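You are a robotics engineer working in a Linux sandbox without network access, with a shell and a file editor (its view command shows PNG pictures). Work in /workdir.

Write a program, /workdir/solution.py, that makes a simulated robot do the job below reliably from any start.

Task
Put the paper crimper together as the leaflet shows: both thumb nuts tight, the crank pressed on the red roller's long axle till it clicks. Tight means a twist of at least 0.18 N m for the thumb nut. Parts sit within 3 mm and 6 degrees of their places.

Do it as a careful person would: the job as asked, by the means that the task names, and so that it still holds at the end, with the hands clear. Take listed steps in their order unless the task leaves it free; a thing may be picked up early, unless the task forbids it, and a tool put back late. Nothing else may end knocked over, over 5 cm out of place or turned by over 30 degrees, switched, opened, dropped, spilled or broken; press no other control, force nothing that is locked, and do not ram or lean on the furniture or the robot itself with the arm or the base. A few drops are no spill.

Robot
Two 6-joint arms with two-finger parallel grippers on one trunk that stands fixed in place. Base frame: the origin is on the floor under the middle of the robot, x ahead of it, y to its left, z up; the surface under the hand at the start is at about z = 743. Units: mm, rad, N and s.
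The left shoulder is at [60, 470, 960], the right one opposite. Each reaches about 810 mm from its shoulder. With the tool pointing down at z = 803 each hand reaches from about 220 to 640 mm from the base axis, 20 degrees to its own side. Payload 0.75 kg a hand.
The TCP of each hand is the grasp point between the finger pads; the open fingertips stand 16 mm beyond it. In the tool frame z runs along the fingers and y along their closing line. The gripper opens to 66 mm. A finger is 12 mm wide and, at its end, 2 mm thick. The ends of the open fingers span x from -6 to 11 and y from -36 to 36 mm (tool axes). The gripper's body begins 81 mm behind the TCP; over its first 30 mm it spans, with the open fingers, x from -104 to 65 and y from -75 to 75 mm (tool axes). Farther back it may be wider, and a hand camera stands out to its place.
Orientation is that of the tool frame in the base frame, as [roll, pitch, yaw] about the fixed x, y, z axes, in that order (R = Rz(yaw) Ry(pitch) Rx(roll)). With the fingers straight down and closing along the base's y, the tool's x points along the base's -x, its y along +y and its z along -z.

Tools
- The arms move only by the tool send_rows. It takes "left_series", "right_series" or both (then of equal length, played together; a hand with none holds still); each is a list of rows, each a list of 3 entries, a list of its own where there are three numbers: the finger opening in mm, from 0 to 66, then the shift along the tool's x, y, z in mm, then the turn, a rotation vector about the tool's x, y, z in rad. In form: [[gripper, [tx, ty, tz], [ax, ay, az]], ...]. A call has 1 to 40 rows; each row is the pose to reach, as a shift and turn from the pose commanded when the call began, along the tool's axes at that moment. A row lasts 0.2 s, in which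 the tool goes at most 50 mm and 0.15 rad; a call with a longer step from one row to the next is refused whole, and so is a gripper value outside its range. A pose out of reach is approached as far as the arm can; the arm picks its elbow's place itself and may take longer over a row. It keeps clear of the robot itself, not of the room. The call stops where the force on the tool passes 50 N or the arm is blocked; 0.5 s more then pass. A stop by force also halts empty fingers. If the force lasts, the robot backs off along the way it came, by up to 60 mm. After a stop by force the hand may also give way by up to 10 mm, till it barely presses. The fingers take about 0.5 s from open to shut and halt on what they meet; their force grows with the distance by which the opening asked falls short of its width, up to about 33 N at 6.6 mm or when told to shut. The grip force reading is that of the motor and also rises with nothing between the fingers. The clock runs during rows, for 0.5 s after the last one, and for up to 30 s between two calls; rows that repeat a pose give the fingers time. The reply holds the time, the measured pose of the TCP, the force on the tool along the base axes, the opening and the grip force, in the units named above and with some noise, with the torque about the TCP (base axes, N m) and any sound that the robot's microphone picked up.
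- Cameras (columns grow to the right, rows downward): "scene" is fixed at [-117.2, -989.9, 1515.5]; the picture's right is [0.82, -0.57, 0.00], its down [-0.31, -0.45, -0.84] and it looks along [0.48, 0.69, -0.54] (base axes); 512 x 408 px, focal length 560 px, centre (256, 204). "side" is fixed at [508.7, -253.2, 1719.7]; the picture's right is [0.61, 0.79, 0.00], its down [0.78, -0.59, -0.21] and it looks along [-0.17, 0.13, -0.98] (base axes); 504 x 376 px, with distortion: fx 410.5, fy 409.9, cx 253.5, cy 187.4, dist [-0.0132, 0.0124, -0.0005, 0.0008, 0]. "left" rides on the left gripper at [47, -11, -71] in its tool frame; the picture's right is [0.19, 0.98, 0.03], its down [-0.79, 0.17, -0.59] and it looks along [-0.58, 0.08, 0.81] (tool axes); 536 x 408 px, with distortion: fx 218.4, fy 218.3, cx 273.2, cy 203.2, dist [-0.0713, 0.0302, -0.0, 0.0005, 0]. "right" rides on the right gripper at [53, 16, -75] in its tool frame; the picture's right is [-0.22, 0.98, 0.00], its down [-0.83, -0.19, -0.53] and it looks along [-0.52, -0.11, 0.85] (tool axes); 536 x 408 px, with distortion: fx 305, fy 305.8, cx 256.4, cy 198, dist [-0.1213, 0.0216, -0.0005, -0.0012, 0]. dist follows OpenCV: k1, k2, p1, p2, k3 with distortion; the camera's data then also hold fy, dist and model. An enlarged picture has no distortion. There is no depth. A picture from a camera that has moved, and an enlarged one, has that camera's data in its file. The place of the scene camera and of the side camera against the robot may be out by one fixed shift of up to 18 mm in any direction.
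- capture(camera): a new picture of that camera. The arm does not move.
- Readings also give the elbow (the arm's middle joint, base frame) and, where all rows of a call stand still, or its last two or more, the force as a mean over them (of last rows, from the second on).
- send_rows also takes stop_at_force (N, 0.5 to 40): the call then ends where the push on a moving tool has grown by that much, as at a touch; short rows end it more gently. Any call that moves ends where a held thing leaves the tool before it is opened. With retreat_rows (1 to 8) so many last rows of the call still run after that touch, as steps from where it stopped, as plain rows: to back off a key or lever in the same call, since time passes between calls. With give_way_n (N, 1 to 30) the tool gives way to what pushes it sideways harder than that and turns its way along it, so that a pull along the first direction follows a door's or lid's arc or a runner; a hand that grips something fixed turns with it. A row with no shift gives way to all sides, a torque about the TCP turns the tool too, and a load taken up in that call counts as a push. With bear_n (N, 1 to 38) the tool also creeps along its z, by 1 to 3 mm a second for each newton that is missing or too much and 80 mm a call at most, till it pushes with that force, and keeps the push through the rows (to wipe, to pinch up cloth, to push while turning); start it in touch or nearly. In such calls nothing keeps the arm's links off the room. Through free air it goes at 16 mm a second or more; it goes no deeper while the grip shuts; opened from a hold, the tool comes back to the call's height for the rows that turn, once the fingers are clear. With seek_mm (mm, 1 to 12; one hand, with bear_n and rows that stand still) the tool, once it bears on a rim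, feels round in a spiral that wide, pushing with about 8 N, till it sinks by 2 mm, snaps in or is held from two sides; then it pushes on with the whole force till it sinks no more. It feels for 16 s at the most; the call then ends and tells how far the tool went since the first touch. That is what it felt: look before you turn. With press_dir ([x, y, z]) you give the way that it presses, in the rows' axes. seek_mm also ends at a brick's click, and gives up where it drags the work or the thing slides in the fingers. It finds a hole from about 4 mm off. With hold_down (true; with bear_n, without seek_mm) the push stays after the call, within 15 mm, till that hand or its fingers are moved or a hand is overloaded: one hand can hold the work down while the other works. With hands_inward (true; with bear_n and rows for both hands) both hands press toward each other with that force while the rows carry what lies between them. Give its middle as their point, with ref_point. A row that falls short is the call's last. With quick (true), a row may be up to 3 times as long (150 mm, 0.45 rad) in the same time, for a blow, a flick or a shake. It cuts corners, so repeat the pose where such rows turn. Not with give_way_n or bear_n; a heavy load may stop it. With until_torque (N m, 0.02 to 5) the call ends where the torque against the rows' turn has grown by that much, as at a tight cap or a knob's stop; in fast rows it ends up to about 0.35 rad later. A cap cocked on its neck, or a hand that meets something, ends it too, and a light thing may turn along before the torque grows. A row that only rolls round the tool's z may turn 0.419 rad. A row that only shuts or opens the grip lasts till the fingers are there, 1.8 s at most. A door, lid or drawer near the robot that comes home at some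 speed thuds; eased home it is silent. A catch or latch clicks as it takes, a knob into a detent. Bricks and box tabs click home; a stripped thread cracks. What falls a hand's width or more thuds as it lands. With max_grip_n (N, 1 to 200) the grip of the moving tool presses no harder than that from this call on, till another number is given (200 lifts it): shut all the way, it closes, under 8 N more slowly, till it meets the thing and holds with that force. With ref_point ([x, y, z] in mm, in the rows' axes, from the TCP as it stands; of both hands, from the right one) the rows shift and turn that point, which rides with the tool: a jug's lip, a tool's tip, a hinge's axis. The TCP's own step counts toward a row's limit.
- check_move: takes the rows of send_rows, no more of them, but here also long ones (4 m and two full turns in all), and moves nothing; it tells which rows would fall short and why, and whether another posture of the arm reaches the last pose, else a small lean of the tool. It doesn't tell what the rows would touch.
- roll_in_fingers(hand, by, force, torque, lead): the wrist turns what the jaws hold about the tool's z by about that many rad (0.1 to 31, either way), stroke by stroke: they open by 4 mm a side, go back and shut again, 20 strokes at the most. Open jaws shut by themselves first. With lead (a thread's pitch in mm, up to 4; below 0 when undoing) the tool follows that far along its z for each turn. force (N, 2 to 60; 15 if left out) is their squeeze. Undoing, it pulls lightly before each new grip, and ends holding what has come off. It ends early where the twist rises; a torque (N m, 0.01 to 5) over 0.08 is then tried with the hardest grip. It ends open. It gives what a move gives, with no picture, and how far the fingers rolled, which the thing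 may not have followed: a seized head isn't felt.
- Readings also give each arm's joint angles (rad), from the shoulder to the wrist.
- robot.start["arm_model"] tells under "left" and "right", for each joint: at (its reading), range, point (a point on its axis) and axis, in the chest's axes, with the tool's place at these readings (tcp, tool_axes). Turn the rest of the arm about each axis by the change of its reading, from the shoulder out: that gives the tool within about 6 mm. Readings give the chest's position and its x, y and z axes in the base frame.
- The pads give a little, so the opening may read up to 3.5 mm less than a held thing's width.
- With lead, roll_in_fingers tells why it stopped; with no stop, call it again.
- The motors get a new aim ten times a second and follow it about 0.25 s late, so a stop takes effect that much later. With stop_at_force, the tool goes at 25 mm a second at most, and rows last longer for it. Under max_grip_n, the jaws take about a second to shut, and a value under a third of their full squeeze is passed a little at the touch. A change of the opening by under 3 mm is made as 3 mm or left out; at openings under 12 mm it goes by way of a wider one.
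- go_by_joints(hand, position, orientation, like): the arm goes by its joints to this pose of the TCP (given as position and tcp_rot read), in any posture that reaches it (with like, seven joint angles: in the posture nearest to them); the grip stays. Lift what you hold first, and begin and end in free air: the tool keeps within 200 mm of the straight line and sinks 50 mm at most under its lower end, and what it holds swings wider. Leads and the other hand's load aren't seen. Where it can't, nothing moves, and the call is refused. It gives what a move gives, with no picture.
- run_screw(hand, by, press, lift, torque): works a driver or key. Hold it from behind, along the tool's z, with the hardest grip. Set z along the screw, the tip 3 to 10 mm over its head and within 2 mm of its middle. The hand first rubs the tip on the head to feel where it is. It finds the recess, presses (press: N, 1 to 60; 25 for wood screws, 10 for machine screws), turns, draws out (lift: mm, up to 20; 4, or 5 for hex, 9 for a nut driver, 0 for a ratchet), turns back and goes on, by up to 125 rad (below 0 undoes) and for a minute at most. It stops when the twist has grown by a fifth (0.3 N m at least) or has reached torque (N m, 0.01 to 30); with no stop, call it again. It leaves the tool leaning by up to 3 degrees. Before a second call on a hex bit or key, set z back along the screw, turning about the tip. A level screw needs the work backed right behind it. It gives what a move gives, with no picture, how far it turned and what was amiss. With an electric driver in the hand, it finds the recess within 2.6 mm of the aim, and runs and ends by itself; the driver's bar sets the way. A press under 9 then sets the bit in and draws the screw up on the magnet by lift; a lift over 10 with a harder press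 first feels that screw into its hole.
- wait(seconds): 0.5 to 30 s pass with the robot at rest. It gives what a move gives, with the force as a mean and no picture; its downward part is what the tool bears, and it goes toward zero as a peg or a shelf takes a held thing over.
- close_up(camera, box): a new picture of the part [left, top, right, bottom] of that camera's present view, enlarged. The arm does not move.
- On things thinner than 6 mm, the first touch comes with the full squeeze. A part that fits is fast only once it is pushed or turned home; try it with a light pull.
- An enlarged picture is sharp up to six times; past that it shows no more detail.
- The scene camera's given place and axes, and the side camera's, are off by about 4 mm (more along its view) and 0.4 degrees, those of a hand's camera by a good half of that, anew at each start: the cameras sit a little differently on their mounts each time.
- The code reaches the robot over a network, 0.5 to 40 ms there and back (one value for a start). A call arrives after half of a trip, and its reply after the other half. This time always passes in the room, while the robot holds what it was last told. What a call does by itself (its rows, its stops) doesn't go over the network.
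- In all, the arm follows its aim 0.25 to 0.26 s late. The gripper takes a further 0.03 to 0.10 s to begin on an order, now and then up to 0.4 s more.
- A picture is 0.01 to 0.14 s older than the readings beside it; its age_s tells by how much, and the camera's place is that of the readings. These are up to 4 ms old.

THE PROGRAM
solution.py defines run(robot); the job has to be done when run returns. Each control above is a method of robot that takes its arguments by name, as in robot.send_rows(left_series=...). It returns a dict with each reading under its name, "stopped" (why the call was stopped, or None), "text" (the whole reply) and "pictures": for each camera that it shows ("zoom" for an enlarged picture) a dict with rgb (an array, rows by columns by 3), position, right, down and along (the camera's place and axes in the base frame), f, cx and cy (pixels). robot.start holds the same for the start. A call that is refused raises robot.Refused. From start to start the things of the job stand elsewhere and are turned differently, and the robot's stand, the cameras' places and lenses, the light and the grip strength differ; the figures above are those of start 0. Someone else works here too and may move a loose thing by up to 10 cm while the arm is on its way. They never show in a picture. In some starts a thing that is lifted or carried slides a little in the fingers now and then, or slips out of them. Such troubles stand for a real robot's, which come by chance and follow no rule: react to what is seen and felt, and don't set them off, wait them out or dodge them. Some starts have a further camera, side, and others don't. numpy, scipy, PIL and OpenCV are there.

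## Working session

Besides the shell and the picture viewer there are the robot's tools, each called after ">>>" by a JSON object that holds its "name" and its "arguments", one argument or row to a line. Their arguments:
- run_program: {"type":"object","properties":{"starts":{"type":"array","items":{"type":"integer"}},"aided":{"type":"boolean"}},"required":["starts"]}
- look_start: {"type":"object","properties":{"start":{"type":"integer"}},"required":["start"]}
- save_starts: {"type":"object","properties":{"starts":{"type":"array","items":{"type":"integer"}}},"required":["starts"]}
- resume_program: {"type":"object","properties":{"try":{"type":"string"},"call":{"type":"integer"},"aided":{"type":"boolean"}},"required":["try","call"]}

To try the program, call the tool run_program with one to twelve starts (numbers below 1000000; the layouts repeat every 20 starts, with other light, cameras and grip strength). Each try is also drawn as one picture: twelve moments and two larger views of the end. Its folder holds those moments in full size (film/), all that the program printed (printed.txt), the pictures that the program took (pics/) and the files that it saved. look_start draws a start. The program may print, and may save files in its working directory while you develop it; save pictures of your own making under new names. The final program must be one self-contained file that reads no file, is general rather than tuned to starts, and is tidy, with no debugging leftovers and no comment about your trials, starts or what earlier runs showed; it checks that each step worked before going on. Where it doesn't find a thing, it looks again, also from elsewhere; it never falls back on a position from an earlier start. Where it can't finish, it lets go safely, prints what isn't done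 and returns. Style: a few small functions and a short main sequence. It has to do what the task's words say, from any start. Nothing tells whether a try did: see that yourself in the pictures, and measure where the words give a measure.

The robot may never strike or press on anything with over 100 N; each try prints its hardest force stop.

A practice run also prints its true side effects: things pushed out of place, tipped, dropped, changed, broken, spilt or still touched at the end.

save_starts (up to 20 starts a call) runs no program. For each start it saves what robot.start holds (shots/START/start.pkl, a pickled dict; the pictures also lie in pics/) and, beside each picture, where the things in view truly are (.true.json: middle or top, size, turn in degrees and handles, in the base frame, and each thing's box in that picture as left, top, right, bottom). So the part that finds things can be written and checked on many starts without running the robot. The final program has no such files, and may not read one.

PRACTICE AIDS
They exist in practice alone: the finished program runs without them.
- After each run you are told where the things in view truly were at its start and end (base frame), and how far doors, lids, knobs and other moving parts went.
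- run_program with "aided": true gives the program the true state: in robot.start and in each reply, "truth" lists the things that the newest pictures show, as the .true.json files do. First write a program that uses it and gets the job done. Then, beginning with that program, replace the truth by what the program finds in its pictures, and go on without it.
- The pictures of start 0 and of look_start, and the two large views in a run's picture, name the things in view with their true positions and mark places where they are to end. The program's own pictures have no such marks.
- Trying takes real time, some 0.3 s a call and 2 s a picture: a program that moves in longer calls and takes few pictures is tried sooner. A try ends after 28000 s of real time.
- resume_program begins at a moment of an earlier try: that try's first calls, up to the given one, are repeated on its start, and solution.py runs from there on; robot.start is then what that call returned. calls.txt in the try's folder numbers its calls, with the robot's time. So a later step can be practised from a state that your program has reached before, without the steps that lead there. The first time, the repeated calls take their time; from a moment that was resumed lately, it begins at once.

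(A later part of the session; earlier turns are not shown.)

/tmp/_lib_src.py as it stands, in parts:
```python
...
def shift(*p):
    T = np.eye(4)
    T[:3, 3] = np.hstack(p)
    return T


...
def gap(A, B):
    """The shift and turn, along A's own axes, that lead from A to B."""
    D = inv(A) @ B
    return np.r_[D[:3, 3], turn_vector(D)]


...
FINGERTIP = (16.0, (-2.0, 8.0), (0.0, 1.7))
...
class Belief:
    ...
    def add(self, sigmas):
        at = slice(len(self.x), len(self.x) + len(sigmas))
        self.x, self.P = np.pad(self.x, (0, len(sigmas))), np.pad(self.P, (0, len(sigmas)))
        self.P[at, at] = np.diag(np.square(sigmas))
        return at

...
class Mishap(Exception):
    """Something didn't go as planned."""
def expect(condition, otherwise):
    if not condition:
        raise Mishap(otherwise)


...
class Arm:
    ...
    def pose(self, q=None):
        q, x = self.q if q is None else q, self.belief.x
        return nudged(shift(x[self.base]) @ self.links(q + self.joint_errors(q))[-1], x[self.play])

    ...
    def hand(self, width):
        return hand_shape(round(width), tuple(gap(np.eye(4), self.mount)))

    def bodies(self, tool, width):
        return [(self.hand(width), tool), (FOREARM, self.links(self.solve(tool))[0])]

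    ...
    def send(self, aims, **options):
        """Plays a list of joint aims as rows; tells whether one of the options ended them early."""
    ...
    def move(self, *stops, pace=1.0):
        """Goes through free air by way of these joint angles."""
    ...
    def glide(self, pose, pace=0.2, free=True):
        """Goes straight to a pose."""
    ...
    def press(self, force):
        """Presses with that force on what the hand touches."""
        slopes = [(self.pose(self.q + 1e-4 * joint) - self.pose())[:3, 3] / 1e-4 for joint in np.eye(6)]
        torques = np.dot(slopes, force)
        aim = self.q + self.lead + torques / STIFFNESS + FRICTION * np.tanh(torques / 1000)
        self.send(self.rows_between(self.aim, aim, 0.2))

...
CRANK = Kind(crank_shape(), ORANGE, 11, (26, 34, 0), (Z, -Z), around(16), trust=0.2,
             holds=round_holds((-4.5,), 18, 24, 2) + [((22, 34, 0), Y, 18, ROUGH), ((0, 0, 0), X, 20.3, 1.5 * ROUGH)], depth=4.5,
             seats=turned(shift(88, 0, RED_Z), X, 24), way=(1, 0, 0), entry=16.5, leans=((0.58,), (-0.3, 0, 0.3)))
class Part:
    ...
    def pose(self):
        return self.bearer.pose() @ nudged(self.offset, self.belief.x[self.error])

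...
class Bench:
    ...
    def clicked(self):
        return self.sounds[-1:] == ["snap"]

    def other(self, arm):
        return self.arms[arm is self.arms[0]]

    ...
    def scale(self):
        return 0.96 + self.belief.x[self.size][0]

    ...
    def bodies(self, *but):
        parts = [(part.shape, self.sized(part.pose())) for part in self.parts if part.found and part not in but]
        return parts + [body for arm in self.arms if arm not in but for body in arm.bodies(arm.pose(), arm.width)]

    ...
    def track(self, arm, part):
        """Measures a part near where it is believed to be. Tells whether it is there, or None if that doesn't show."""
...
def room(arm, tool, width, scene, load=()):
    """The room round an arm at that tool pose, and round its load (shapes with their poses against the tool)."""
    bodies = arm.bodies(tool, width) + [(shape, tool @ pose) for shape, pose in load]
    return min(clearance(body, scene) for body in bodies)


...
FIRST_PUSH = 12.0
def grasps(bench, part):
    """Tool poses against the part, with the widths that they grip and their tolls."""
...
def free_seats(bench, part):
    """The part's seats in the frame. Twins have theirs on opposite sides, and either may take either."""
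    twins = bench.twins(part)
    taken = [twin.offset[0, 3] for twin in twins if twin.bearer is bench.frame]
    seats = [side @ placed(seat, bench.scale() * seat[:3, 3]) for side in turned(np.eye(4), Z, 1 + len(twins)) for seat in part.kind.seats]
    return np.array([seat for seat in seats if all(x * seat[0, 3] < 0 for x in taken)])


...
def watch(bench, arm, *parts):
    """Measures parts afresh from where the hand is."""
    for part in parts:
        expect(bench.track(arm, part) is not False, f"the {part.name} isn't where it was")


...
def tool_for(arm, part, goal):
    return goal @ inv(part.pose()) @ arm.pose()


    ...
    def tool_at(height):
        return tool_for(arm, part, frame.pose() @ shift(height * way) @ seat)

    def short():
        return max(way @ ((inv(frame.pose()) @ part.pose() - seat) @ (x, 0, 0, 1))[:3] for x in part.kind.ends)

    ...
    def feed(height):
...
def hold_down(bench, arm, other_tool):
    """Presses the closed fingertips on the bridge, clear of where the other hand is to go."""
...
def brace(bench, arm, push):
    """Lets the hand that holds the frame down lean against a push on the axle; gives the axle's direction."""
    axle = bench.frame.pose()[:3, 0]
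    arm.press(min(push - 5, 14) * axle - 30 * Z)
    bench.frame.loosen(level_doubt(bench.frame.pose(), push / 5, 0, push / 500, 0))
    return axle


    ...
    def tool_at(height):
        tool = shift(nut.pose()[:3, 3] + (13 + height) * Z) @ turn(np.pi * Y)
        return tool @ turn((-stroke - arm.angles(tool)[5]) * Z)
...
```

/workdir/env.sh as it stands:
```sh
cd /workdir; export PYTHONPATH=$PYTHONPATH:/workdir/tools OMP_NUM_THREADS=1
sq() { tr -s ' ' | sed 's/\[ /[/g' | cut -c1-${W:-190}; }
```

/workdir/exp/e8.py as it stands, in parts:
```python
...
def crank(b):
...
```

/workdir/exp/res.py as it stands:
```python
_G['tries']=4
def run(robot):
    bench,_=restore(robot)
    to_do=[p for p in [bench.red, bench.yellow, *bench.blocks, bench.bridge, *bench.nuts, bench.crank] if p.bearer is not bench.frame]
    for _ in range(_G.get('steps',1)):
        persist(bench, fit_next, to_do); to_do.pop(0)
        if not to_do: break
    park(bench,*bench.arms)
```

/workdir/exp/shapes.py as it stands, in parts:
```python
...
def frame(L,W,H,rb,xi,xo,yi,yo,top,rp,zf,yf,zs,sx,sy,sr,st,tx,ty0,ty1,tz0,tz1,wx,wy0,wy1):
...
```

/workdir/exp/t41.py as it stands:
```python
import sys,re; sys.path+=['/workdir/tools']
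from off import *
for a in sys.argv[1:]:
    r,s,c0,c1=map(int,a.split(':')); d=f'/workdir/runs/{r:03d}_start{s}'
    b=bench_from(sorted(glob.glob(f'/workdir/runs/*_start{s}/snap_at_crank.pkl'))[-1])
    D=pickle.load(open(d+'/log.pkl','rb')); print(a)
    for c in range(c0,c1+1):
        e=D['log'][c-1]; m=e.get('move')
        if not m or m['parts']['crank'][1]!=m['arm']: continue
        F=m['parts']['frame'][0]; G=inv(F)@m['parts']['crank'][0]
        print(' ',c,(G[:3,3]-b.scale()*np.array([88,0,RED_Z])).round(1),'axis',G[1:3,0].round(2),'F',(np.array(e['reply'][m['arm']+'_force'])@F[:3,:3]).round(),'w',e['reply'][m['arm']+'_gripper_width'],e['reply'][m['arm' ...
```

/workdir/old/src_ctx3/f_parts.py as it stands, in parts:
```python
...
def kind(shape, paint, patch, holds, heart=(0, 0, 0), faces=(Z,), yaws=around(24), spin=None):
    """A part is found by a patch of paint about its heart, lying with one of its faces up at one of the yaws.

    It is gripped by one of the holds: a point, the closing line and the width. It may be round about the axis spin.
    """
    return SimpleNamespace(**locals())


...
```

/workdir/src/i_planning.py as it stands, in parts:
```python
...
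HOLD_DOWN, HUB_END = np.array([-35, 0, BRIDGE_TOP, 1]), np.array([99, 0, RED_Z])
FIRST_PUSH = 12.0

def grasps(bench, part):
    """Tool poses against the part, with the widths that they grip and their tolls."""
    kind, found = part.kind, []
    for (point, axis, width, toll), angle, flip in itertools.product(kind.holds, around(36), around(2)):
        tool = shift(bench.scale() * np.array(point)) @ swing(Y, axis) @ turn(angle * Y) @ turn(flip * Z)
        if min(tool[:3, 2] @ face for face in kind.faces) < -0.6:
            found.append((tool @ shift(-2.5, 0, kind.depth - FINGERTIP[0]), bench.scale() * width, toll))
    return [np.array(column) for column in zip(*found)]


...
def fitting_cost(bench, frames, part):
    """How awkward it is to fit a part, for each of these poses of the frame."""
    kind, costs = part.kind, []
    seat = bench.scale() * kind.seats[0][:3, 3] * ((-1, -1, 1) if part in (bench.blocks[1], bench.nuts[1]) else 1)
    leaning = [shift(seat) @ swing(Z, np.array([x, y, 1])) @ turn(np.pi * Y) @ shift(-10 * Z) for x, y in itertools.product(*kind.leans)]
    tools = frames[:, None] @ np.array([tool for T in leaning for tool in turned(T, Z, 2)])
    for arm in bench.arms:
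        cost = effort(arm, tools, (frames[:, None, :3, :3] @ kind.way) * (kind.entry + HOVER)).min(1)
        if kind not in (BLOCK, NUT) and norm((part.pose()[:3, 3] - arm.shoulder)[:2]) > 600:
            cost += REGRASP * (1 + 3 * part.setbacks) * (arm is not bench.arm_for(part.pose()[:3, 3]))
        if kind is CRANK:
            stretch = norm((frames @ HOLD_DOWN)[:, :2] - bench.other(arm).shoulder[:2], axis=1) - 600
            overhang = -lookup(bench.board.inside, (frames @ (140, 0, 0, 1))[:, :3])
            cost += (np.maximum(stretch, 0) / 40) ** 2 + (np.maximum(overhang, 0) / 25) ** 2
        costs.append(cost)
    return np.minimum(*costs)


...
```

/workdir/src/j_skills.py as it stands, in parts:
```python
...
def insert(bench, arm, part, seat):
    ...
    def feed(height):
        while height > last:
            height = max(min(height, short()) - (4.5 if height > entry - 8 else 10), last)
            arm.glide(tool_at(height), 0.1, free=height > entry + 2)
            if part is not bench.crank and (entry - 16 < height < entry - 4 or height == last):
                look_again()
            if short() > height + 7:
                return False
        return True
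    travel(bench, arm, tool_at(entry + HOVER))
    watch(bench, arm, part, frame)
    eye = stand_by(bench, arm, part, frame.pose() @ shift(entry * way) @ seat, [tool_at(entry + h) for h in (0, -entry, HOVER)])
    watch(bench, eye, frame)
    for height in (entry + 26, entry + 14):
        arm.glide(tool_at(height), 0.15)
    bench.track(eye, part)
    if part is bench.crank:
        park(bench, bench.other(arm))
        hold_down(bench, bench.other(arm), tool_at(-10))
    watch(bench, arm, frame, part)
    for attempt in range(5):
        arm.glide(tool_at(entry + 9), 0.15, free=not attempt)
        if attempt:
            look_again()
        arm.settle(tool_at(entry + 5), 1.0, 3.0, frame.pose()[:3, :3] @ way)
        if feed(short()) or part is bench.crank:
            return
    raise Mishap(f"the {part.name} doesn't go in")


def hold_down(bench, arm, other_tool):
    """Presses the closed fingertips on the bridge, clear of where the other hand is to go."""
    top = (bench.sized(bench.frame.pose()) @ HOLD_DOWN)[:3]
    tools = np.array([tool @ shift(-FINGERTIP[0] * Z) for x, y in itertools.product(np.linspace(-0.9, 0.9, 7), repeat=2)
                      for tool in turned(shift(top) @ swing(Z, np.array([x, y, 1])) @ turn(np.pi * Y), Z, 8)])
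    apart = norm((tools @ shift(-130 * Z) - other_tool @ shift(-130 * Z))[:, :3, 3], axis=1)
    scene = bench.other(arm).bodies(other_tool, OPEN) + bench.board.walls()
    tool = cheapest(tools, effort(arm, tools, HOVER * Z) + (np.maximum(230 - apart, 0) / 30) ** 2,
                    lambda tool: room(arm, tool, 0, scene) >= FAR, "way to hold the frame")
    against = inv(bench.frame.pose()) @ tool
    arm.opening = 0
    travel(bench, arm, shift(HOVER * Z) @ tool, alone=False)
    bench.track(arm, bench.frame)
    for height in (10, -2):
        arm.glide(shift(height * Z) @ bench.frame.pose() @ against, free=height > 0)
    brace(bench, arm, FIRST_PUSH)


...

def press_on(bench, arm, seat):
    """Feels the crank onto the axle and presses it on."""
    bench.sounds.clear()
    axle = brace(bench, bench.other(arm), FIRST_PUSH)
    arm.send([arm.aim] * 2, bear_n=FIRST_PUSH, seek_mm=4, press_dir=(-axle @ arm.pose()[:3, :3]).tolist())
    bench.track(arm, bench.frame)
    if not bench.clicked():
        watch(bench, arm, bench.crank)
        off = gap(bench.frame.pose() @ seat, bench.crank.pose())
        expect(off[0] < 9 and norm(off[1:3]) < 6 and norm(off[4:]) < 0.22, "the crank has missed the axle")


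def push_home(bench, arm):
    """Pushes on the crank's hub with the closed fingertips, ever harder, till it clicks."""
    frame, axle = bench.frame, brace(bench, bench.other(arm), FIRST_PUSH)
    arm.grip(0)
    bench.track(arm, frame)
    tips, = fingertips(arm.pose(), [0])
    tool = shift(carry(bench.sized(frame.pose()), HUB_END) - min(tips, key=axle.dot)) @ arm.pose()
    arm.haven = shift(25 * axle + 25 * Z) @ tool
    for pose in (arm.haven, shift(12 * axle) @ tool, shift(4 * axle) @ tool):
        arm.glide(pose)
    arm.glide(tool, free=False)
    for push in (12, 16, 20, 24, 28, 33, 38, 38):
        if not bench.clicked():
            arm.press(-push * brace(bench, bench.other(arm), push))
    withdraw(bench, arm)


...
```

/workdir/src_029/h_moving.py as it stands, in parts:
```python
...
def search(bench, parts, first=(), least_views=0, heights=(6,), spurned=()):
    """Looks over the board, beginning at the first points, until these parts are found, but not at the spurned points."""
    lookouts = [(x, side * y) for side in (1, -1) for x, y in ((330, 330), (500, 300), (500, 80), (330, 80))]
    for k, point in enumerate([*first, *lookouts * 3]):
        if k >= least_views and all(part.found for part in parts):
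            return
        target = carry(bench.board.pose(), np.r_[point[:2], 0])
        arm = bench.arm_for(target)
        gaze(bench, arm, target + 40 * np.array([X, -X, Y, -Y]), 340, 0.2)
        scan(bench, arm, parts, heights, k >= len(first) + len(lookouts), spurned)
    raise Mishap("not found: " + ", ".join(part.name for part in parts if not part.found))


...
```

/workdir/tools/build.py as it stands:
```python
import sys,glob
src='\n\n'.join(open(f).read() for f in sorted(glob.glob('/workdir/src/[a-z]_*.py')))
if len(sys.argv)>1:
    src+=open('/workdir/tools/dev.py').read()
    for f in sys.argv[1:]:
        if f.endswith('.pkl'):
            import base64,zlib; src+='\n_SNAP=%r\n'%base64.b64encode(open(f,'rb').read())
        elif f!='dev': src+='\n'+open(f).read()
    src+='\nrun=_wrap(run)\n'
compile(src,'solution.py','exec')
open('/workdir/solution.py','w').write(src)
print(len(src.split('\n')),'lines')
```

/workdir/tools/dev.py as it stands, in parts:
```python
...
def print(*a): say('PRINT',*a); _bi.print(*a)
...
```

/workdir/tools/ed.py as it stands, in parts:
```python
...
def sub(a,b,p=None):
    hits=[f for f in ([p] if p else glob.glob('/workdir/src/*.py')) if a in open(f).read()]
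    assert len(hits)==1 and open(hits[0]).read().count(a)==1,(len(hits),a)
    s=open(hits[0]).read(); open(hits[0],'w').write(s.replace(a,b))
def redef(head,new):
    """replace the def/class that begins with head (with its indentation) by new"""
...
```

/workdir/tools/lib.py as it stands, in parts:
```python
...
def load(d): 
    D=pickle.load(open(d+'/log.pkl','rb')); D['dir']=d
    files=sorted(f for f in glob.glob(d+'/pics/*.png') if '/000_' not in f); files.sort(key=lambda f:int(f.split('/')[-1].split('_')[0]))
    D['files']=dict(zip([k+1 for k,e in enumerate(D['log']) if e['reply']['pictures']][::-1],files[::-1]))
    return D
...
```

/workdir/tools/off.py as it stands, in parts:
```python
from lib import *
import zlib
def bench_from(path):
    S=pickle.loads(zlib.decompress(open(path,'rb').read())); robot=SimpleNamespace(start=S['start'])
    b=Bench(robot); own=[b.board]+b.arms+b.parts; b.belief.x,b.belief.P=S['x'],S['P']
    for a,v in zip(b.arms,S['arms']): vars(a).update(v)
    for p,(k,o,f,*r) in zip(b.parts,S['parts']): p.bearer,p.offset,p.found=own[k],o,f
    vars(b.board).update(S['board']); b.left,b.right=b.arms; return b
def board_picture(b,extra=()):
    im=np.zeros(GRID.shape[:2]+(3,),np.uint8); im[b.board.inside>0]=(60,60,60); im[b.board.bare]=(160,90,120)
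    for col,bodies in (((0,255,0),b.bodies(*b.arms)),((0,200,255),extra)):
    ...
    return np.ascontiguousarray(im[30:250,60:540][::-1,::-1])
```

```bash
. /workdir/env.sh; cd /workdir; python exp/t41.py 29:180:722:742 29:180:825:858 31:200:752:762 31:219:692:702 31:219:1188:1198 31:219:1297:1307 31:215:700:712 31:215:768:779; tools/lg 29 180 729 742
```

```text
29:180:722:742
  724 [25.2  0.4 -0.7] axis [-0.01 -0.  ] F [6. 4. 1.] w 15.2 32.8
  725 [20.4  0.7 -0.3] axis [-0.  0.] F [ 7.  4. -1.] w 15.2 33.3
  726 [15.6  0.5  0.4] axis [0. 0.] F [7. 4. 1.] w 15.2 32.7
  727 [13.2  0.4  0.1] axis [ 0. -0.] F [7. 5. 2.] w 15.2 33.2
  731 [-0.5 -1.9  3.6] axis [ 0.02 -0.  ] F [-1. -2.  2.] w 12.5 32.3
  735 [-0.6 -1.8  3.8] axis [ 0.02 -0.  ] F [19.  2. -5.] w 12.5 33.0
  739 [-1.  -2.2  4.1] axis [ 0.   -0.01] F [16. -3. -3.] w 12.1 32.4
29:180:825:858
  827 [24.1  0.2 -0.5] axis [ 0. -0.] F [6. 4. 1.] w 15.2 32.2
  828 [21.3 -0.  -0.7] axis [ 0. -0.] F [6. 5. 1.] w 15.2 33.3
  829 [16.7  0.3  0.2] axis [-0. -0.] F [7. 5. 1.] w 15.2 32.7
  830 [12.8  0.   0.4] axis [-0.01 -0.  ] F [6. 4. 0.] w 15.2 33.3
  834 [ 0.6 -1.1  0.2] axis [-0.    0.05] F [-2. -3.  2.] w 15.2 32.8
  838 [ 0.6 -1.   0.4] axis [-0.01  0.05] F [18.  3. -6.] w 15.2 33.1
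  842 [ 0.7 -1.   0.4] axis [-0.01  0.05] F [ 24.   3. -10.] w 15.2 33.0
  846 [ 0.4 -1.2  0.5] axis [-0.01  0.05] F [22. -1. -8.] w 15.2 33.3
  850 [ 0.  -1.6  0.6] axis [-0.01  0.04] F [28.  1. -9.] w 15.2 32.9
  854 [-0.9 -2.   0.5] axis [-0.01  0.04] F [31.  0. -6.] w 15.2 33.2
31:200:752:762
  756 [25.4  0.5 -0.7] axis [-0.01 -0.  ] F [5. 4. 0.] w 16.2 32.7
  757 [21.3 -0.  -0.4] axis [0. 0.] F [6. 4. 0.] w 16.2 32.9
  758 [17.4 -0.3  0.2] axis [0. 0.] F [ 6.  5. -0.] w 16.2 33.1
  759 [13.3 -0.5 -0.4] axis [0. 0.] F [6. 5. 1.] w 16.2 33.0
31:219:692:702
  696 [25.  -0.4  0.5] axis [-0. -0.] F [5. 4. 2.] w 16.1 33.0
  697 [21.5 -0.3  0.8] axis [-0. -0.] F [5. 4. 2.] w 16.1 33.1
  698 [16.9 -1.1 -0.6] axis [-0.  0.] F [5. 4. 1.] w 16.1 32.8
  699 [13.4 -0.7 -0.8] axis [-0.    0.01] F [5. 4. 2.] w 16.1 32.4
31:219:1188:1198
  1192 [23.8  0.7  0.3] axis [-0.01 -0.  ] F [-7. -1. -5.] w 16.1 32.7
  1193 [20.9  0.6 -1.2] axis [-0.  0.] F [7. 1. 3.] w 16.1 33.3
  1194 [15.  -0.1 -0.2] axis [0. 0.] F [8. 1. 3.] w 16.1 32.8
  1195 [14.3 -0.4 -0.6] axis [0.   0.01] F [12.  0.  8.] w 16.1 33.7
31:219:1297:1307
  1301 [24.6  0.8 -0.7] axis [ 0. -0.] F [8. 2. 2.] w 15.4 32.8
  1302 [20.7  0.5 -0.5] axis [ 0. -0.] F [7. 2. 1.] w 15.4 33.1
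  1303 [15.9 -0.3 -1. ] axis [ 0. -0.] F [7. 3. 1.] w 15.4 32.9
  1304 [12.9 -0.3 -1. ] axis [ 0. -0.] F [7. 3. 1.] w 15.4 33.2
31:215:700:712
  705 [24.6  0.5 -0.6] axis [0. 0.] F [6. 2. 1.] w 16.8 32.8
  706 [21.3  0.5 -0.1] axis [ 0. -0.] F [6. 2. 1.] w 16.8 32.8
  707 [17.3 -0.6 -1.3] axis [-0. -0.] F [6. 2. 1.] w 16.8 32.5
  708 [16.1 -1.4 -2.1] axis [0. 0.] F [9. 3. 1.] w 16.8 33.3
  712 [15.4 -1.8 -2.8] axis [-0.01  0.03] F [-2. -2. -1.] w 16.8 33.0
31:215:768:779
  772 [24.9  0.3 -0.1] axis [0. 0.] F [6. 2. 1.] w 16.8 32.8
  773 [20.8  1.  -0.1] axis [0. 0.] F [6. 3. 1.] w 16.8 33.0
  774 [20.2  0.1 -0.3] axis [0. 0.] F [-6. -3. -4.] w 16.8 33.1
  775 [16.2  0.9 -0.3] axis [0. 0.] F [6. 3. 1.] w 16.8 33.0
  776 [14.8  0.2 -0. ] axis [0. 0.] F [5. 3. 1.] w 16.8 33.0
[729] TEXT the left tool went since the first touch: [0.3, -2.9, 3.2]
[730] anchor [0.5 -0.3 -0.2 -0. -0. -0.3] [3. -3. 3.]
[731] anchor [-0. -0.2 0.4 0. 0. 0.] [-4. -3. 4.]
[732] MISSED None frame by left ['0.00/0.00', '0.00/0.00']
[733] MISSED None crank by left ['0.00/0.00', '0.00/0.00']
[734] press [0. 0.3 -0.3 -0. -0.1 -0.1] [5. -5. 30.]
[735] press [-0.2 -0.2 0.2 -0.1 -0.3 -0.3] [-3. 19. -5.]
[736] MISSED None frame by left ['0.00/0.00', '0.00/0.00']
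[737] MISSED None crank by left ['0.00/0.00', '0.00/0.00']
[738] press [0. 0.1 0.1 -0. -0. 0.] [4. -10. 31.]
[739] press [0.2 -0.4 0.3 -0. -0.4 -0.7] [3. 16. -4.]
[740] MISSED None frame by left ['0.00/0.00', '0.00/0.00']
[741] MISSED None crank by left ['0.00/0.00', '0.00/0.00']
[742] press [-0. -0.1 0. 0. 0. 0.] [2. -12. 31.]
[742] PRINT Trouble: the crank has missed the axle
```

```bash
. /workdir/env.sh; cd /workdir; cat > exp/t42.py <<'E'
import sys,re; sys.path+=['/workdir/tools']
from off import *
for d in sorted(sum([glob.glob(f'/workdir/runs/{int(r):03d}_start*') for r in sys.argv[1:]],[])):
    try: D=pickle.load(open(d+'/log.pkl','rb'))
    except Exception: continue
    for c,e in enumerate(D['log']):
        if 'seek_mm' in e['args']:
            side='left' if 'left_series' in e['args'] else 'right'
            m=[x['move'] for x in D['log'][:c] if x.get('move') and x['move']['arm']==side][-1]
            T=inv(m['parts']['frame'][0])@m['tool']
            print(d[-12:],c+1,side,'BORE' if T[0,0]<0 else 'knob','lean',(-57*T[:2,2]).round(),'q',m['q'].round(1),'snap' if 'snap' in str(e['reply'].get('heard')) else '-')
E
python exp/t42.py 22 23 29 31; cat tools/ed.py
```

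```text
022_start132 703 left BORE lean [ 19. -22.] q [-0.9  0.9  1.2 -0.6  0.9 -2.3] snap
022_start133 1039 left knob lean [ 28. -13.] q [-1.   1.1  0.9 -0.2  0.7 -0.1] snap
022_start134 727 left BORE lean [20. 15.] q [-1.2  0.7  1.6  0.6  0.6  2.6] snap
022_start135 688 left BORE lean [ 26. -18.] q [-0.9  0.9  1.4 -0.8  0.8 -2.2] snap
022_start137 729 left BORE lean [ 19. -14.] q [-0.9  0.7  1.7 -0.5  0.6 -2.6] snap
023_start161 731 left BORE lean [ 24. -17.] q [-0.8  0.8  1.6 -0.8  0.6 -2.3] snap
023_start163 799 left BORE lean [ 20. -15.] q [-0.6  0.7  1.8 -0.6  0.8 -2. ] -
023_start163 801 left BORE lean [ 24. -13.] q [-0.7  0.7  1.8 -0.7  0.7 -1.9] -
023_start163 803 left BORE lean [ 25. -10.] q [-0.7  0.6  1.8 -0.7  0.6 -1.9] -
023_start163 805 left BORE lean [25. -8.] q [-0.7  0.6  1.8 -0.7  0.6 -2. ] -
023_start163 866 left knob lean [ 28. -13.] q [-0.6  0.6  1.9 -0.9  0.6  1.4] snap
023_start166 707 left BORE lean [ 19. -14.] q [-0.9  0.8  1.4 -0.5  0.7 -2.6] snap
023_start171 740 left BORE lean [ 19. -18.] q [-0.9  0.9  1.3 -0.6  0.9 -2.4] -
023_start171 742 left BORE lean [ 16. -18.] q [-0.9  0.9  1.2 -0.5  0.9 -2.5] -
023_start171 744 left BORE lean [ 16. -18.] q [-0.9  1.2  0.6 -0.5  1.2 -2.7] -
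023_start171 746 left BORE lean [ 17. -19.] q [-0.9  1.4  0.3 -0.5  1.3 -2.7] -
023_start171 813 left BORE lean [20. -0.] q [-1.   1.1  0.8 -0.2  0.9 -2.7] snap
023_start176 807 right BORE lean [18. 14.] q [0.6 0.4 2.1 0.7 0.8 1.7] snap
023_start179 710 left BORE lean [ 20. -14.] q [-0.8  0.7  1.6 -0.6  0.7 -2.1] -
023_start179 712 left BORE lean [ 18. -15.] q [-0.8  0.8  1.5 -0.5  0.8 -2.2] snap
029_start180 729 left BORE lean [18. -2.] q [-1.   0.9  1.1 -0.3  0.9 -2.3] -
029_start180 832 left BORE lean [19. -2.] q [-0.9  0.9  1.2 -0.4  0.9 -2.3] -
029_start180 955 left BORE lean [ 18. -16.] q [-0.9  0.9  1.1 -0.5  0.9 -2.7] snap
029_start182 691 left BORE lean [ 20. -13.] q [-0.9  0.8  1.4 -0.5  0.8 -2.4] snap
029_start184 1009 left BORE lean [ 18. -16.] q [-0.8  0.7  1.6 -0.6  0.8 -2.3] snap
029_start185 814 left BORE lean [19. -1.] q [-0.9  0.9  1.3 -0.3  0.7 -2.4] snap
029_start187 662 left knob lean [ 28. -13.] q [-0.9  0.7  1.6 -0.8  0.5  0.8] snap
029_start188 784 left BORE lean [ 19. -15.] q [-1.   0.9  1.3 -0.5  0.8 -2.7] snap
029_start189 724 left BORE lean [ 20. -13.] q [-0.9  0.7  1.5 -0.5  0.6 -2.4] snap
029_start190 867 left knob lean [ 29. -12.] q [-1.1  1.2  0.7 -0.1  0.7 -0.3] -
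029_start190 1029 left knob lean [ 28. -13.] q [-1.1  1.3  0.6 -0.1  0.8 -0.3] snap
029_start196 951 right BORE lean [19. 14.] q [0.7 0.5 2.1 0.8 0.6 1.9] -
031_start200 761 left BORE lean [22. -3.] q [-0.9  0.9  1.2 -0.5  0.8 -2.3] -
031_start210 834 left knob lean [ 28. -13.] q [-0.9  0.9  1.3 -0.6  0.6  0.6] snap
031_start212 665 left BORE lean [ 19. -15.] q [-0.9  0.7  1.6 -0.6  0.7 -2.3] snap
031_start213 872 left knob lean [29.  0.] q [-1.1  1.1  0.9 -0.   0.7  0.1] snap
031_start214 697 left BORE lean [ 19. -13.] q [-0.9  0.7  1.5 -0.5  0.6 -2.6] snap
031_start215 710 left BORE lean [ 20. -13.] q [-1.   0.8  1.5 -0.6  0.7 -2.4] -
031_start215 778 left BORE lean [ 19. -14.] q [-1.   0.8  1.5 -0.6  0.7 -2.4] snap
031_start217 704 left BORE lean [ 20. -14.] q [-0.9  0.7  1.7 -0.5  0.6 -2.5] snap
031_start218 902 left knob lean [28.  0.] q [-1.1  1.2  0.7  0.   0.8 -0.2] snap
031_start219 701 left BORE lean [ 18. -15.] q [-0.8  0.8  1.5 -0.5  0.8 -2.2] -
031_start219 1197 left BORE lean [ 24. -15.] q [-0.9  0.8  1.5 -0.7  0.5 -2.6] -
031_start219 1306 left BORE lean [ 20. -14.] q [-0.9  0.9  1.3 -0.5  0.7 -2.6] -
031_start219 1420 left knob lean [ 28. -13.] q [-0.9  0.9  1.4 -0.7  0.5  0.8] -
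031_start219 1485 left BORE lean [ 19. -14.] q [-0.9  0.9  1.2 -0.5  0.8 -2.6] snap
031_start238 961 left knob lean [29. -0.] q [-1.1  1.1  0.7 -0.   0.7 -0. ] snap
import glob
def sub(a,b,p=None):
    hits=[f for f in ([p] if p else glob.glob('/workdir/src/*.py')) if a in open(f).read()]
    assert len(hits)==1 and open(hits[0]).read().count(a)==1,(len(hits),a)
    s=open(hits[0]).read(); open(hits[0],'w').write(s.replace(a,b))
def redef(head,new):
    """replace the def/class that begins with head (with its indentation) by new"""
    hits=[f for f in glob.glob('/workdir/src/*.py') if '\n'+head in open(f).read()]; assert len(hits)==1,(head,hits)
    L=open(hits[0]).read().split('\n'); I=[k for k,l in enumerate(L) if l.startswith(head)]; assert len(I)==1,head
    i=I[0]; ind=len(head)-len(head.lstrip()); j=i+1
    while j<len(L) and (not L[j].strip() or len(L[j])-len(L[j].lstrip())>ind): j+=1
    if new:
        while not L[j-1].strip(): j-=1
    open(hits[0],'w').write('\n'.join(L[:i]+(new.strip('\n').split('\n') if new else [])+L[j:]))
```

```bash
. /workdir/env.sh; cd /workdir; cat tools/off.py; grep -n -B2 -A22 "^def finger_solids" src/b_shapes.py; cat > exp/t43.py <<'E'
import sys; sys.path+=['/workdir/tools']
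from off import *
for s in (200,219,215):
    b=bench_from(f'/workdir/runs/031_start{s}/snap_at_crank.pkl'); arm=b.arms[0]; p=b.crank
    print(s,'scale',round(b.scale(),3),'mount',arm.mount[:3,3].round())
    tools,widths,tolls=grasps(b,p); F=b.frame.pose(); seats=free_seats(b,p)
    scene=b.bodies(p,*b.arms); done=set()
    for seat in seats:
        for T,w,t in zip(tools,widths,tolls):
            G=seat@T; key=(bool(G[0,0]<0),*(-57*G[:2,2]).round().astype(int).tolist())
            if t or G[2,2]>0 or key in done or not 15<key[1]<40 or abs(key[2])>16: continue
            done.add(key); sh=arm.hand(w)
            print('  ',key,[round(float(room(arm,F@shift(-d*X)@G,w,scene)),1) for d in (0,3)])
E
python exp/t43.py | sort -s -k1,1 >/dev/null; python exp/t43.py
```

```text
from lib import *
import zlib
def bench_from(path):
    S=pickle.loads(zlib.decompress(open(path,'rb').read())); robot=SimpleNamespace(start=S['start'])
    b=Bench(robot); own=[b.board]+b.arms+b.parts; b.belief.x,b.belief.P=S['x'],S['P']
    for a,v in zip(b.arms,S['arms']): vars(a).update(v)
    for p,(k,o,f,*r) in zip(b.parts,S['parts']): p.bearer,p.offset,p.found=own[k],o,f
    vars(b.board).update(S['board']); b.left,b.right=b.arms; return b
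def board_picture(b,extra=()):
    im=np.zeros(GRID.shape[:2]+(3,),np.uint8); im[b.board.inside>0]=(60,60,60); im[b.board.bare]=(160,90,120)
    for col,bodies in (((0,255,0),b.bodies(*b.arms)),((0,200,255),extra)):
        for shape,pose in bodies: cv2.polylines(im,[cv2.convexHull(np.int32(cells(carry(pose,shape.corners)).round()))],True,col)
    return np.ascontiguousarray(im[30:250,60:540][::-1,::-1])
153-
154-
155:def finger_solids(width, profile):
156-    """Both fingers; profile lists places along the tool's z with their spans in x and, from the opening, in y."""
157-    return [(BLACK, np.array([(x, side * (width / 2 + y), z) for z, xs, ys in profile for x in xs for y in ys]))
158-            for side in (-1, 1)]
159-
160-
161-@lru_cache
162-def hand_shape(width, camera):
163-    fingers = finger_solids(width, (FINGERTIP, (-50, (-26, 22), (5, 31)), (-78, (-26, 22), (5, 31))))
164-    body = [box(BLACK, (-28, 28), (-75, 75), (-102, -77)), box(BLACK, (-104, -20), (-25, 25), (-150, -98)),
165-            box(BLACK, (-35, 35), (-35, 35), (-235, -100))]
166-    housing = carry(nudged(np.eye(4), camera), box(BLACK, (-12, 12), (-12, 12), (-24, -1))[1])
167-    return Shape(fingers + body + [(BLACK, housing)], 4)
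200 scale 0.961 mount [ 51. -19. -76.]
   (True, 19, 14) [4.4, 1.5]
   (False, 19, 14) [-0.5, -3.5]
   (True, 29, 13) [3.6, 1.2]
   (False, 29, 13) [4.8, 1.9]
   (True, 37, 11) [4.2, 1.1]
   (False, 37, 11) [4.3, 1.9]
   (True, 19, 0) [4.2, 1.5]
   (False, 19, 0) [-0.5, -3.5]
   (True, 29, 0) [4.3, 1.2]
   (False, 29, 0) [4.6, 2.1]
   (True, 37, 0) [4.2, 1.1]
   (False, 37, 0) [4.9, 1.9]
   (True, 19, -14) [4.4, 1.5]
   (False, 19, -14) [-1.3, -4.3]
   (True, 29, -13) [3.6, 1.2]
   (False, 29, -13) [4.8, 1.9]
   (True, 37, -11) [4.2, 1.1]
   (False, 37, -11) [4.3, 1.9]
   (False, 28, 13) [4.8, 1.9]
   (True, 28, 13) [3.6, 1.2]
   (False, 28, 0) [4.6, 2.1]
   (True, 28, 0) [4.3, 1.2]
   (False, 28, -13) [4.8, 1.9]
   (True, 28, -13) [3.6, 1.2]
219 scale 0.962 mount [ 50. -14. -74.]
   (True, 19, 14) [4.4, 1.5]
   (False, 19, 14) [-0.5, -3.5]
   (True, 29, 13) [3.6, 1.2]
   (False, 29, 13) [4.9, 1.9]
   (True, 37, 11) [4.2, 1.1]
   (False, 37, 11) [4.3, 1.9]
   (True, 19, 0) [4.2, 1.5]
   (False, 19, 0) [-0.5, -3.5]
   (True, 29, 0) [4.3, 1.2]
   (False, 29, 0) [4.6, 2.1]
   (True, 37, 0) [4.2, 1.1]
   (False, 37, 0) [4.9, 1.9]
   (True, 19, -14) [4.4, 1.5]
   (False, 19, -14) [-1.3, -4.3]
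   (True, 29, -13) [3.6, 1.2]
   (False, 29, -13) [4.9, 1.9]
   (True, 37, -11) [4.2, 1.1]
   (False, 37, -11) [4.3, 1.9]
   (False, 28, 13) [4.9, 1.9]
   (True, 28, 13) [3.6, 1.2]
   (False, 28, 0) [4.6, 2.1]
   (True, 28, 0) [4.3, 1.2]
   (False, 28, -13) [4.9, 1.9]
   (True, 28, -13) [3.6, 1.2]
215 scale 0.992 mount [ 50. -16. -76.]
   (True, 19, 14) [4.8, 1.8]
   (False, 19, 14) [-0.3, -3.3]
   (True, 29, 13) [3.9, 1.5]
   (False, 29, 13) [5.2, 2.2]
   (True, 37, 11) [4.4, 1.4]
   (False, 37, 11) [4.6, 2.2]
   (True, 19, 0) [4.5, 1.8]
   (False, 19, 0) [-0.3, -3.3]
   (True, 29, 0) [4.5, 1.5]
   (False, 29, 0) [4.9, 2.4]
   (True, 37, 0) [4.4, 1.4]
   (False, 37, 0) [5.2, 2.2]
   (True, 19, -14) [4.8, 1.8]
   (False, 19, -14) [-1.2, -4.2]
   (True, 29, -13) [3.9, 1.5]
   (False, 29, -13) [5.2, 2.2]
   (True, 37, -11) [4.4, 1.4]
   (False, 37, -11) [4.6, 2.2]
   (False, 28, 13) [5.2, 2.2]
   (True, 28, 13) [3.9, 1.5]
   (False, 28, 0) [4.9, 2.4]
   (True, 28, 0) [4.5, 1.5]
   (False, 28, -13) [5.2, 2.2]
   (True, 28, -13) [3.9, 1.5]
```

```bash
. /workdir/env.sh; cd /workdir; rm -rf src_031; cp -r src src_031; cat > /tmp/e.py <<'E'
import sys; sys.path+=['/workdir/tools']
from ed import *
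sub('FIRST_PUSH = 12.0','PUSHES = (12, 16, 20, 24, 28, 33, 38, 38)')
sub('''            found.append((tool @ shift(-2.5, 0, kind.depth - FINGERTIP[0]), bench.scale() * width, toll))''',
'''            camera_ahead = tool[0, 0] * kind.way[0] < 0
            found.append((tool @ shift(-2.5, 0, kind.depth - FINGERTIP[0]), bench.scale() * width, toll + 3 * camera_ahead))''')
sub('''    brace(bench, arm, FIRST_PUSH)
''','''    brace(bench, arm, PUSHES[0])
''')
sub('''            if short() > height + 7:
                return False
        return True
''','''            if short() > height + 7:
                return False
        return part is not bench.crank or feel_on(bench, arm) or short() < 9
''')
sub('''        hold_down(bench, bench.other(arm), tool_at(-10))
''','''        hold_down(bench, bench.other(arm), tool_at(-10))
        eye = arm
''')
sub('''    for attempt in range(5):
        arm.glide(tool_at(entry + 9)''','''    for attempt in range(3 if part is bench.crank else 5):
        arm.glide(tool_at(entry + 9)''')
sub('''        if feed(short()) or part is bench.crank:
''','''        if feed(short()):
''')
redef('def press_on(','''
def feel_on(bench, arm):
    """Feels the held crank onto the axle with the lightest push; tells whether that made it click."""
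    bench.sounds.clear()
    axle = brace(bench, bench.other(arm), PUSHES[0])
    arm.send([arm.aim] * 2, bear_n=PUSHES[0], seek_mm=4, press_dir=(-axle @ arm.pose()[:3, :3]).tolist())
    bench.track(arm, bench.frame)
    if not bench.clicked():
        watch(bench, arm, bench.crank)
    return bench.clicked()


def press_on(bench, arm, seat):
    """Presses the held crank on, ever harder, till it clicks. If it doesn't, or slides in the fingers, it is eased back."""
    for push in PUSHES[1:-2]:
        off = gap(bench.frame.pose() @ seat, bench.crank.pose())
        expect(norm(off[1:3]) < 6 and norm(off[4:]) < 0.22, "the crank has missed the axle")
        if norm(off[1:3]) > 3.5:
            break
        arm.press(-push * brace(bench, bench.other(arm), push))
        bench.track(arm, bench.frame)
        if bench.clicked():
            return arm.press(0 * Z)
    arm.glide(tool_for(arm, bench.crank, bench.frame.pose() @ shift(3.5 * X) @ seat), 0.1, free=False)
''')
sub('''    frame, axle = bench.frame, brace(bench, bench.other(arm), FIRST_PUSH)''','''    frame, axle = bench.frame, brace(bench, bench.other(arm), PUSHES[0])''')
sub('''    for push in (12, 16, 20, 24, 28, 33, 38, 38):''','''    for push in PUSHES:''')
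sub('''    if kind is CRANK:
        press_on(bench, arm, move.seat)''','''    if kind is CRANK and not bench.clicked():
        press_on(bench, arm, move.seat)''')
sub('''    raise Mishap("not found: " + ", ".join(part.name for part in parts if not part.found))''',
'''    missing = [part.name for part in parts if not part.found]
    expect(not missing, "not found: " + ", ".join(missing))''')
E
python /tmp/e.py; python tools/build.py dev; tools/lg 31 219 701 740 | cut -c1-150; tools/lg 31 219 | grep SNAP; tools/lg 31 200 | grep "SNAP at_crank";  tools/lg 31 215 | grep "SNAP at_crank"
```

```text
1906 lines
[701] TEXT the left tool went since the first touch: [-4.2, -1.6, 1.6]
[702] anchor [0.4 1. -0.1 0.2 0.2 0.4] [1. 1. -2.]
[703] anchor [-0.1 0.1 0.4 -0.1 0.1 -0.3] [-1. -1. 4.]
[704] saw frame met 0.74 shown 0.23 chi 5 off [-0.7 2.7 -0.6 -0.3 -0.1 1.]
[705] saw crank met 0.75 shown 0.12 chi 1 off [1.4 0.4 -1.6 -0.1 1.2 2.4]
[707] glide [0.4 -1.1 0.3 0.1 -0.3 0.] [4. -6. -4.]
[708] glide [0.5 -0.8 0.8 -0.1 -0.3 0.] [5. -6. -3.]
[709] glide [0.1 -0.2 -0.1 -0. -0.1 0.2] [0. 0. -5.]
[710] press [0.2 0.1 -0.7 0.2 -0.2 -0.1] [3. -2. 29.]
[711] grip 0.0
[712] saw frame met 0.67 shown 0.24 chi 2 off [0.4 -0.3 -1.1 -0.1 -0.2 -0.]
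[713] glide [0.8 -0.4 1.9 -0.2 -0.1 -0.1] [5. -6. -3.]
[714] glide [-0.1 2.3 1. 0.3 0.2 -0.1] [-6. 10. 8.]
[715] glide [0.2 9.7 0.3 0.6 0.5 -0.6] [-12. 22. 17.]
[716] glide [2.4 12. -0.6 1. 0.6 -0.4] [-16. 30. 23.]
[717] press [0. -0.1 0. -0. 0. 0.] [6. -3. 30.]
[719] press [-0.2 0.1 0.1 -0.1 -0.1 -0.1] [6. -5. 28.]
[720] press [-11.2 -23.4 7.2 -2.2 -0.8 -1.3] [1. 0. -3.]
[721] press [-0.1 0.1 -0. 0. -0.2 -0.1] [5. -8. 30.]
[722] press [-0.7 -6.2 1.7 -0.5 -0.6 0.] [-4. 18. -5.]
[723] press [-0.1 -0.1 0.1 0.1 -0.1 0.] [7. -5. 29.]
[724] press [1.2 -0.6 0.2 -0.2 -0.4 -0.2] [-8. 28. -5.]
[725] press [-0. 0.1 0. -0.1 -0. 0.1] [9. -7. 28.]
[726] press [1.6 -0.4 0.4 0.2 -0.1 0.3] [-9. 34. -1.]
[727] press [0. -0.1 0. -0. 0. 0.] [7. -9. 29.]
[728] press [1.9 -0.5 0.8 0.2 -0.3 0.2] [-7. 35. -0.]
[729] press [0. -0.5 0. -0. 0. 0.] [5. -10. 30.]
[730] press [1.5 -1.6 0.7 -0.1 -0.3 0.3] [-7. 35. -2.]
[731] press [0.1 -1.1 -0. -0.1 0.1 -0.] [7. -10. 31.]
[732] press [1.1 -1.2 0. -0.1 -0.4 0.3] [-8. 36. -2.]
[733] anchor [1. 0.9 -0.2 0. 0.2 0.6] [-5. 11. 1.]
[734] grip 0.0
[735] glide [0.6 -4.3 -0.3 -0.5 -0.4 0.] [5. -4. -5.]
[736] anchor [0.3 -0.2 0.5 0.1 0.1 -0.] [2. 0. 5.]
[737] grip 0.0
[738] glide [-0.4 -1. 0.6 0.1 -0.1 -0.4] [0. 1. -4.]
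[95] SNAP at_redroller 95
[174] SNAP at_yellowroller 174
[221] SNAP at_firstblock 221
[271] SNAP at_secondblock 271
[323] SNAP at_bridge 323
[369] SNAP at_firstnut 369
[498] SNAP at_secondnut 498
[660] SNAP at_crank 660
[694] SNAP at_crank 694
[666] SNAP at_crank 666
```

```bash
. /workdir/env.sh; cd /workdir; cat > /tmp/e.py <<'E'
import sys; sys.path+=['/workdir/tools']
from ed import *
sub('''    arm.haven = shift(25 * axle + 25 * Z) @ tool
    for pose in (arm.haven, shift(12 * axle) @ tool, shift(4 * axle) @ tool):
        arm.glide(pose)
    arm.glide(tool, free=False)''','''    arm.haven = shift(30 * axle + 25 * Z) @ tool
    for pose in (arm.haven, shift(22 * axle) @ tool, shift(14 * axle) @ tool):
        arm.glide(pose)
    arm.glide(tool, 0.1, free=False)''')
E
python /tmp/e.py; python tools/build.py exp/res.py runs/031_start219/snap_at_crank.pkl
```

```text
1917 lines
```

>>> {"name": "resume_program", "arguments": {
  "try": "031_start219",
  "call": 660
}}

```text
start 219: the program ran to its end; ended at 1194 s after 62 calls; force stops 0; side effects: none; picture: runs/032_start219/film.png
truly, at the start (base frame, mm): crimper frame middle [384.0, 52.0, 803.0], turned 10.0 degrees; red fluted roller middle [401.0, 299.0, 753.0], turned 170.0 degrees; yellow fluted roller middle [488.0, 293.0, 753.0], turned 43.0 degrees; bearing block middle [348.0, -102.0, 750.0], turned -77.0 degrees; bearing block middle [463.0, -12.0, 750.0], turned 42.0 degrees; top bridge middle [489.0, -171.0, 750.0], turned 81.0 degrees; thumb nut middle [537.0, -178.0, 745.0], turned 135.0 degrees; thumb nut middle [568.0, -118.0, 745.0], turned 15.0 degrees; hand crank middle [570.0, 270.0, 747.0], turned 4.0 degrees; purple project board middle [448.0, 65.0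, 738.0], turned -100.0 degrees
truly, at the end (base frame, mm): crimper frame middle [345.0, -4.0, 803.0], turned 98.0 degrees; red fluted roller middle [344.0, 5.0, 791.0], turned 8.0 degrees; yellow fluted roller middle [345.0, -5.0, 819.0], turned 8.0 degrees; bearing block middle [354.0, -67.0, 835.0], turned -82.0 degrees; bearing block middle [335.0, 58.0, 835.0], turned 98.0 degrees; top bridge middle [344.0, -4.0, 852.0], turned 98.0 degrees; thumb nut middle [324.0, 57.0, 862.0], turned -119.0 degrees; thumb nut middle [366.0, -65.0, 862.0], turned 54.0 degrees; hand crank middle [315.0, 90.0, 795.0], turned -172.0 degrees
```

```bash
. /workdir/env.sh; cd /workdir; tools/lg 32 219 25 70 | cut -c1-150; python tools/build.py exp/res.py runs/031_start200/snap_at_crank.pkl
```

```text
[25] glide [0.2 1.4 -0.6 0.3 0. -0.] [-4. 4. 1.]
[26] saw crank met 0.82 shown 0.80 chi 7 off [-1.5 1. 0.3 0.3 -0.5 -1.2]
[30] saw frame met 0.84 shown 0.22 chi 5 off [-0.2 0.5 -0.1 0.4 0.1 0.]
[31] glide [0.5 -0.5 -2. -0.3 0.4 0.1] [0. 0. 4.]
[32] glide [1. -0.4 3.6 0.3 0.1 -0.1] [-2. -3. 13.]
[33] press [-0.1 -0.1 -0.2 0.1 -0.2 -0.1] [6. -1. 27.]
[34] saw frame met 0.67 shown 0.23 chi 1 off [-0.6 0.2 0.2 0. 0.3 -0.3]
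[35] saw crank met 0.52 shown 0.88 chi 3 off [0.2 -0. 0.2 -0.6 -0. 0.7]
[36] glide [-0.5 -0.7 -0.1 0.3 -0.1 -0.5] [-2. 4. 3.]
[37] glide [-0.1 -0.4 0.8 -0. 0.1 0.2] [-4. 4. 1.]
[38] glide [0.9 0.2 -0.3 0. 0. 0.2] [-4. 4. 2.]
[39] glide [-0.1 0.9 -0.3 0. 0. 0.1] [-5. 5. 1.]
[40] press [0. 0. 0. 0. 0. 0.] [4. -2. 27.]
[41] TEXT the left tool went since the first touch: [0.2, -1.4, 0.2]|heard: snap|stopped in row 2 (left hand): it sank and bears again, or is held fro
[42] anchor [-0. 0. 0.1 0. 0. 0.] [3. 0. 0.]
[43] anchor [0. -0. 0.1 -0. -0. -0.] [0. -1. 3.]
[44] saw frame met 0.68 shown 0.29 chi 2 off [-1. -0.2 -0.3 -0.2 0.2 0.]
[46] glide [0.4 0.1 1. -0. -0.1 -0.1] [6. -6. -3.]
[47] glide [0.1 -1.2 1.7 -0.3 -0.2 -0.3] [5. -5. -4.]
[48] glide [1.2 -0.2 1.5 -0.3 -0.3 -0.] [5. -5. -4.]
[49] anchor [0. 0. 0. 0. 0. 0.] [1. -1. 3.]
[50] grip 0.0
[51] glide [0.3 0.1 -2.2 -0.3 -0. -0.4] [1. 1. -4.]
[57] saw crank met 0.53 shown 1.00 chi 3 off [-1.6 2. -4.8 2.4 -0.8 -0.2]
[58] saw frame met 0.82 shown 0.22 chi 5 off [0.6 -0. -0.3 0. 0. 0.5]
[59] rate crank [48 54 51 19 15 18 19 19 23 25 22 22 22 20 19 21 19 19 19 19 23 22 25 21 48 54 51 19 15 18 19 19 23 25 22 22 22 20 19 21 19 19 19 19 2
 19 19 23 22 25 21]
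[60] saw crank met 0.52 shown 1.00 chi 0 off [-1. -0. -1.2 0.5 -0.7 -0.4]
[60] SITS crank True let go at [-1. -0.3 -0.4 0.6 -0.8 0.1] seen [-0.7 -0.3 -0.6 0. -0.5 -0.1]
[62] cpu 16.58
1917 lines
```

>>> {"name": "resume_program", "arguments": {
  "try": "031_start200",
  "call": 694
}}

```text
start 200: the program ran to its end; ended at 1244 s after 83 calls; force stops 0; side effects: none; picture: runs/033_start200/film.png
truly, at the start (base frame, mm): crimper frame middle [386.0, -377.0, 817.0], turned 109.0 degrees; red fluted roller middle [386.0, 82.0, 767.0], turned 1.0 degrees; yellow fluted roller middle [473.0, 81.0, 766.0], turned 46.0 degrees; bearing block middle [556.0, -370.0, 764.0], turned -26.0 degrees; bearing block middle [438.0, -292.0, 764.0], turned -23.0 degrees; top bridge middle [503.0, -364.0, 764.0], turned 80.0 degrees; thumb nut middle [517.0, -86.0, 759.0], turned -68.0 degrees; thumb nut middle [536.0, -208.0, 759.0], turned 166.0 degrees; hand crank middle [559.0, 76.0, 761.0], turned 37.0 degrees; purple project board middle [446.0, -148.0, 751.0], turned -97.0 degrees; crimper leaflet middle [745.0, -142.0, 876.0], turned -99.0 degrees
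truly, at the end (base frame, mm): crimper frame middle [334.0, -105.0, 817.0], turned 91.0 degrees; red fluted roller middle [333.0, -96.0, 804.0], turned 1.0 degrees; yellow fluted roller middle [333.0, -105.0, 833.0], turned -179.0 degrees; bearing block middle [333.0, -41.0, 848.0], turned -89.0 degrees; bearing block middle [335.0, -168.0, 848.0], turned -89.0 degrees; top bridge middle [334.0, -105.0, 865.0], turned 91.0 degrees; thumb nut middle [346.0, -168.0, 876.0], turned -84.0 degrees; thumb nut middle [321.0, -41.0, 876.0], turned 162.0 degrees; hand crank middle [325.0, -7.0, 789.0], turned -179.0 degrees
```

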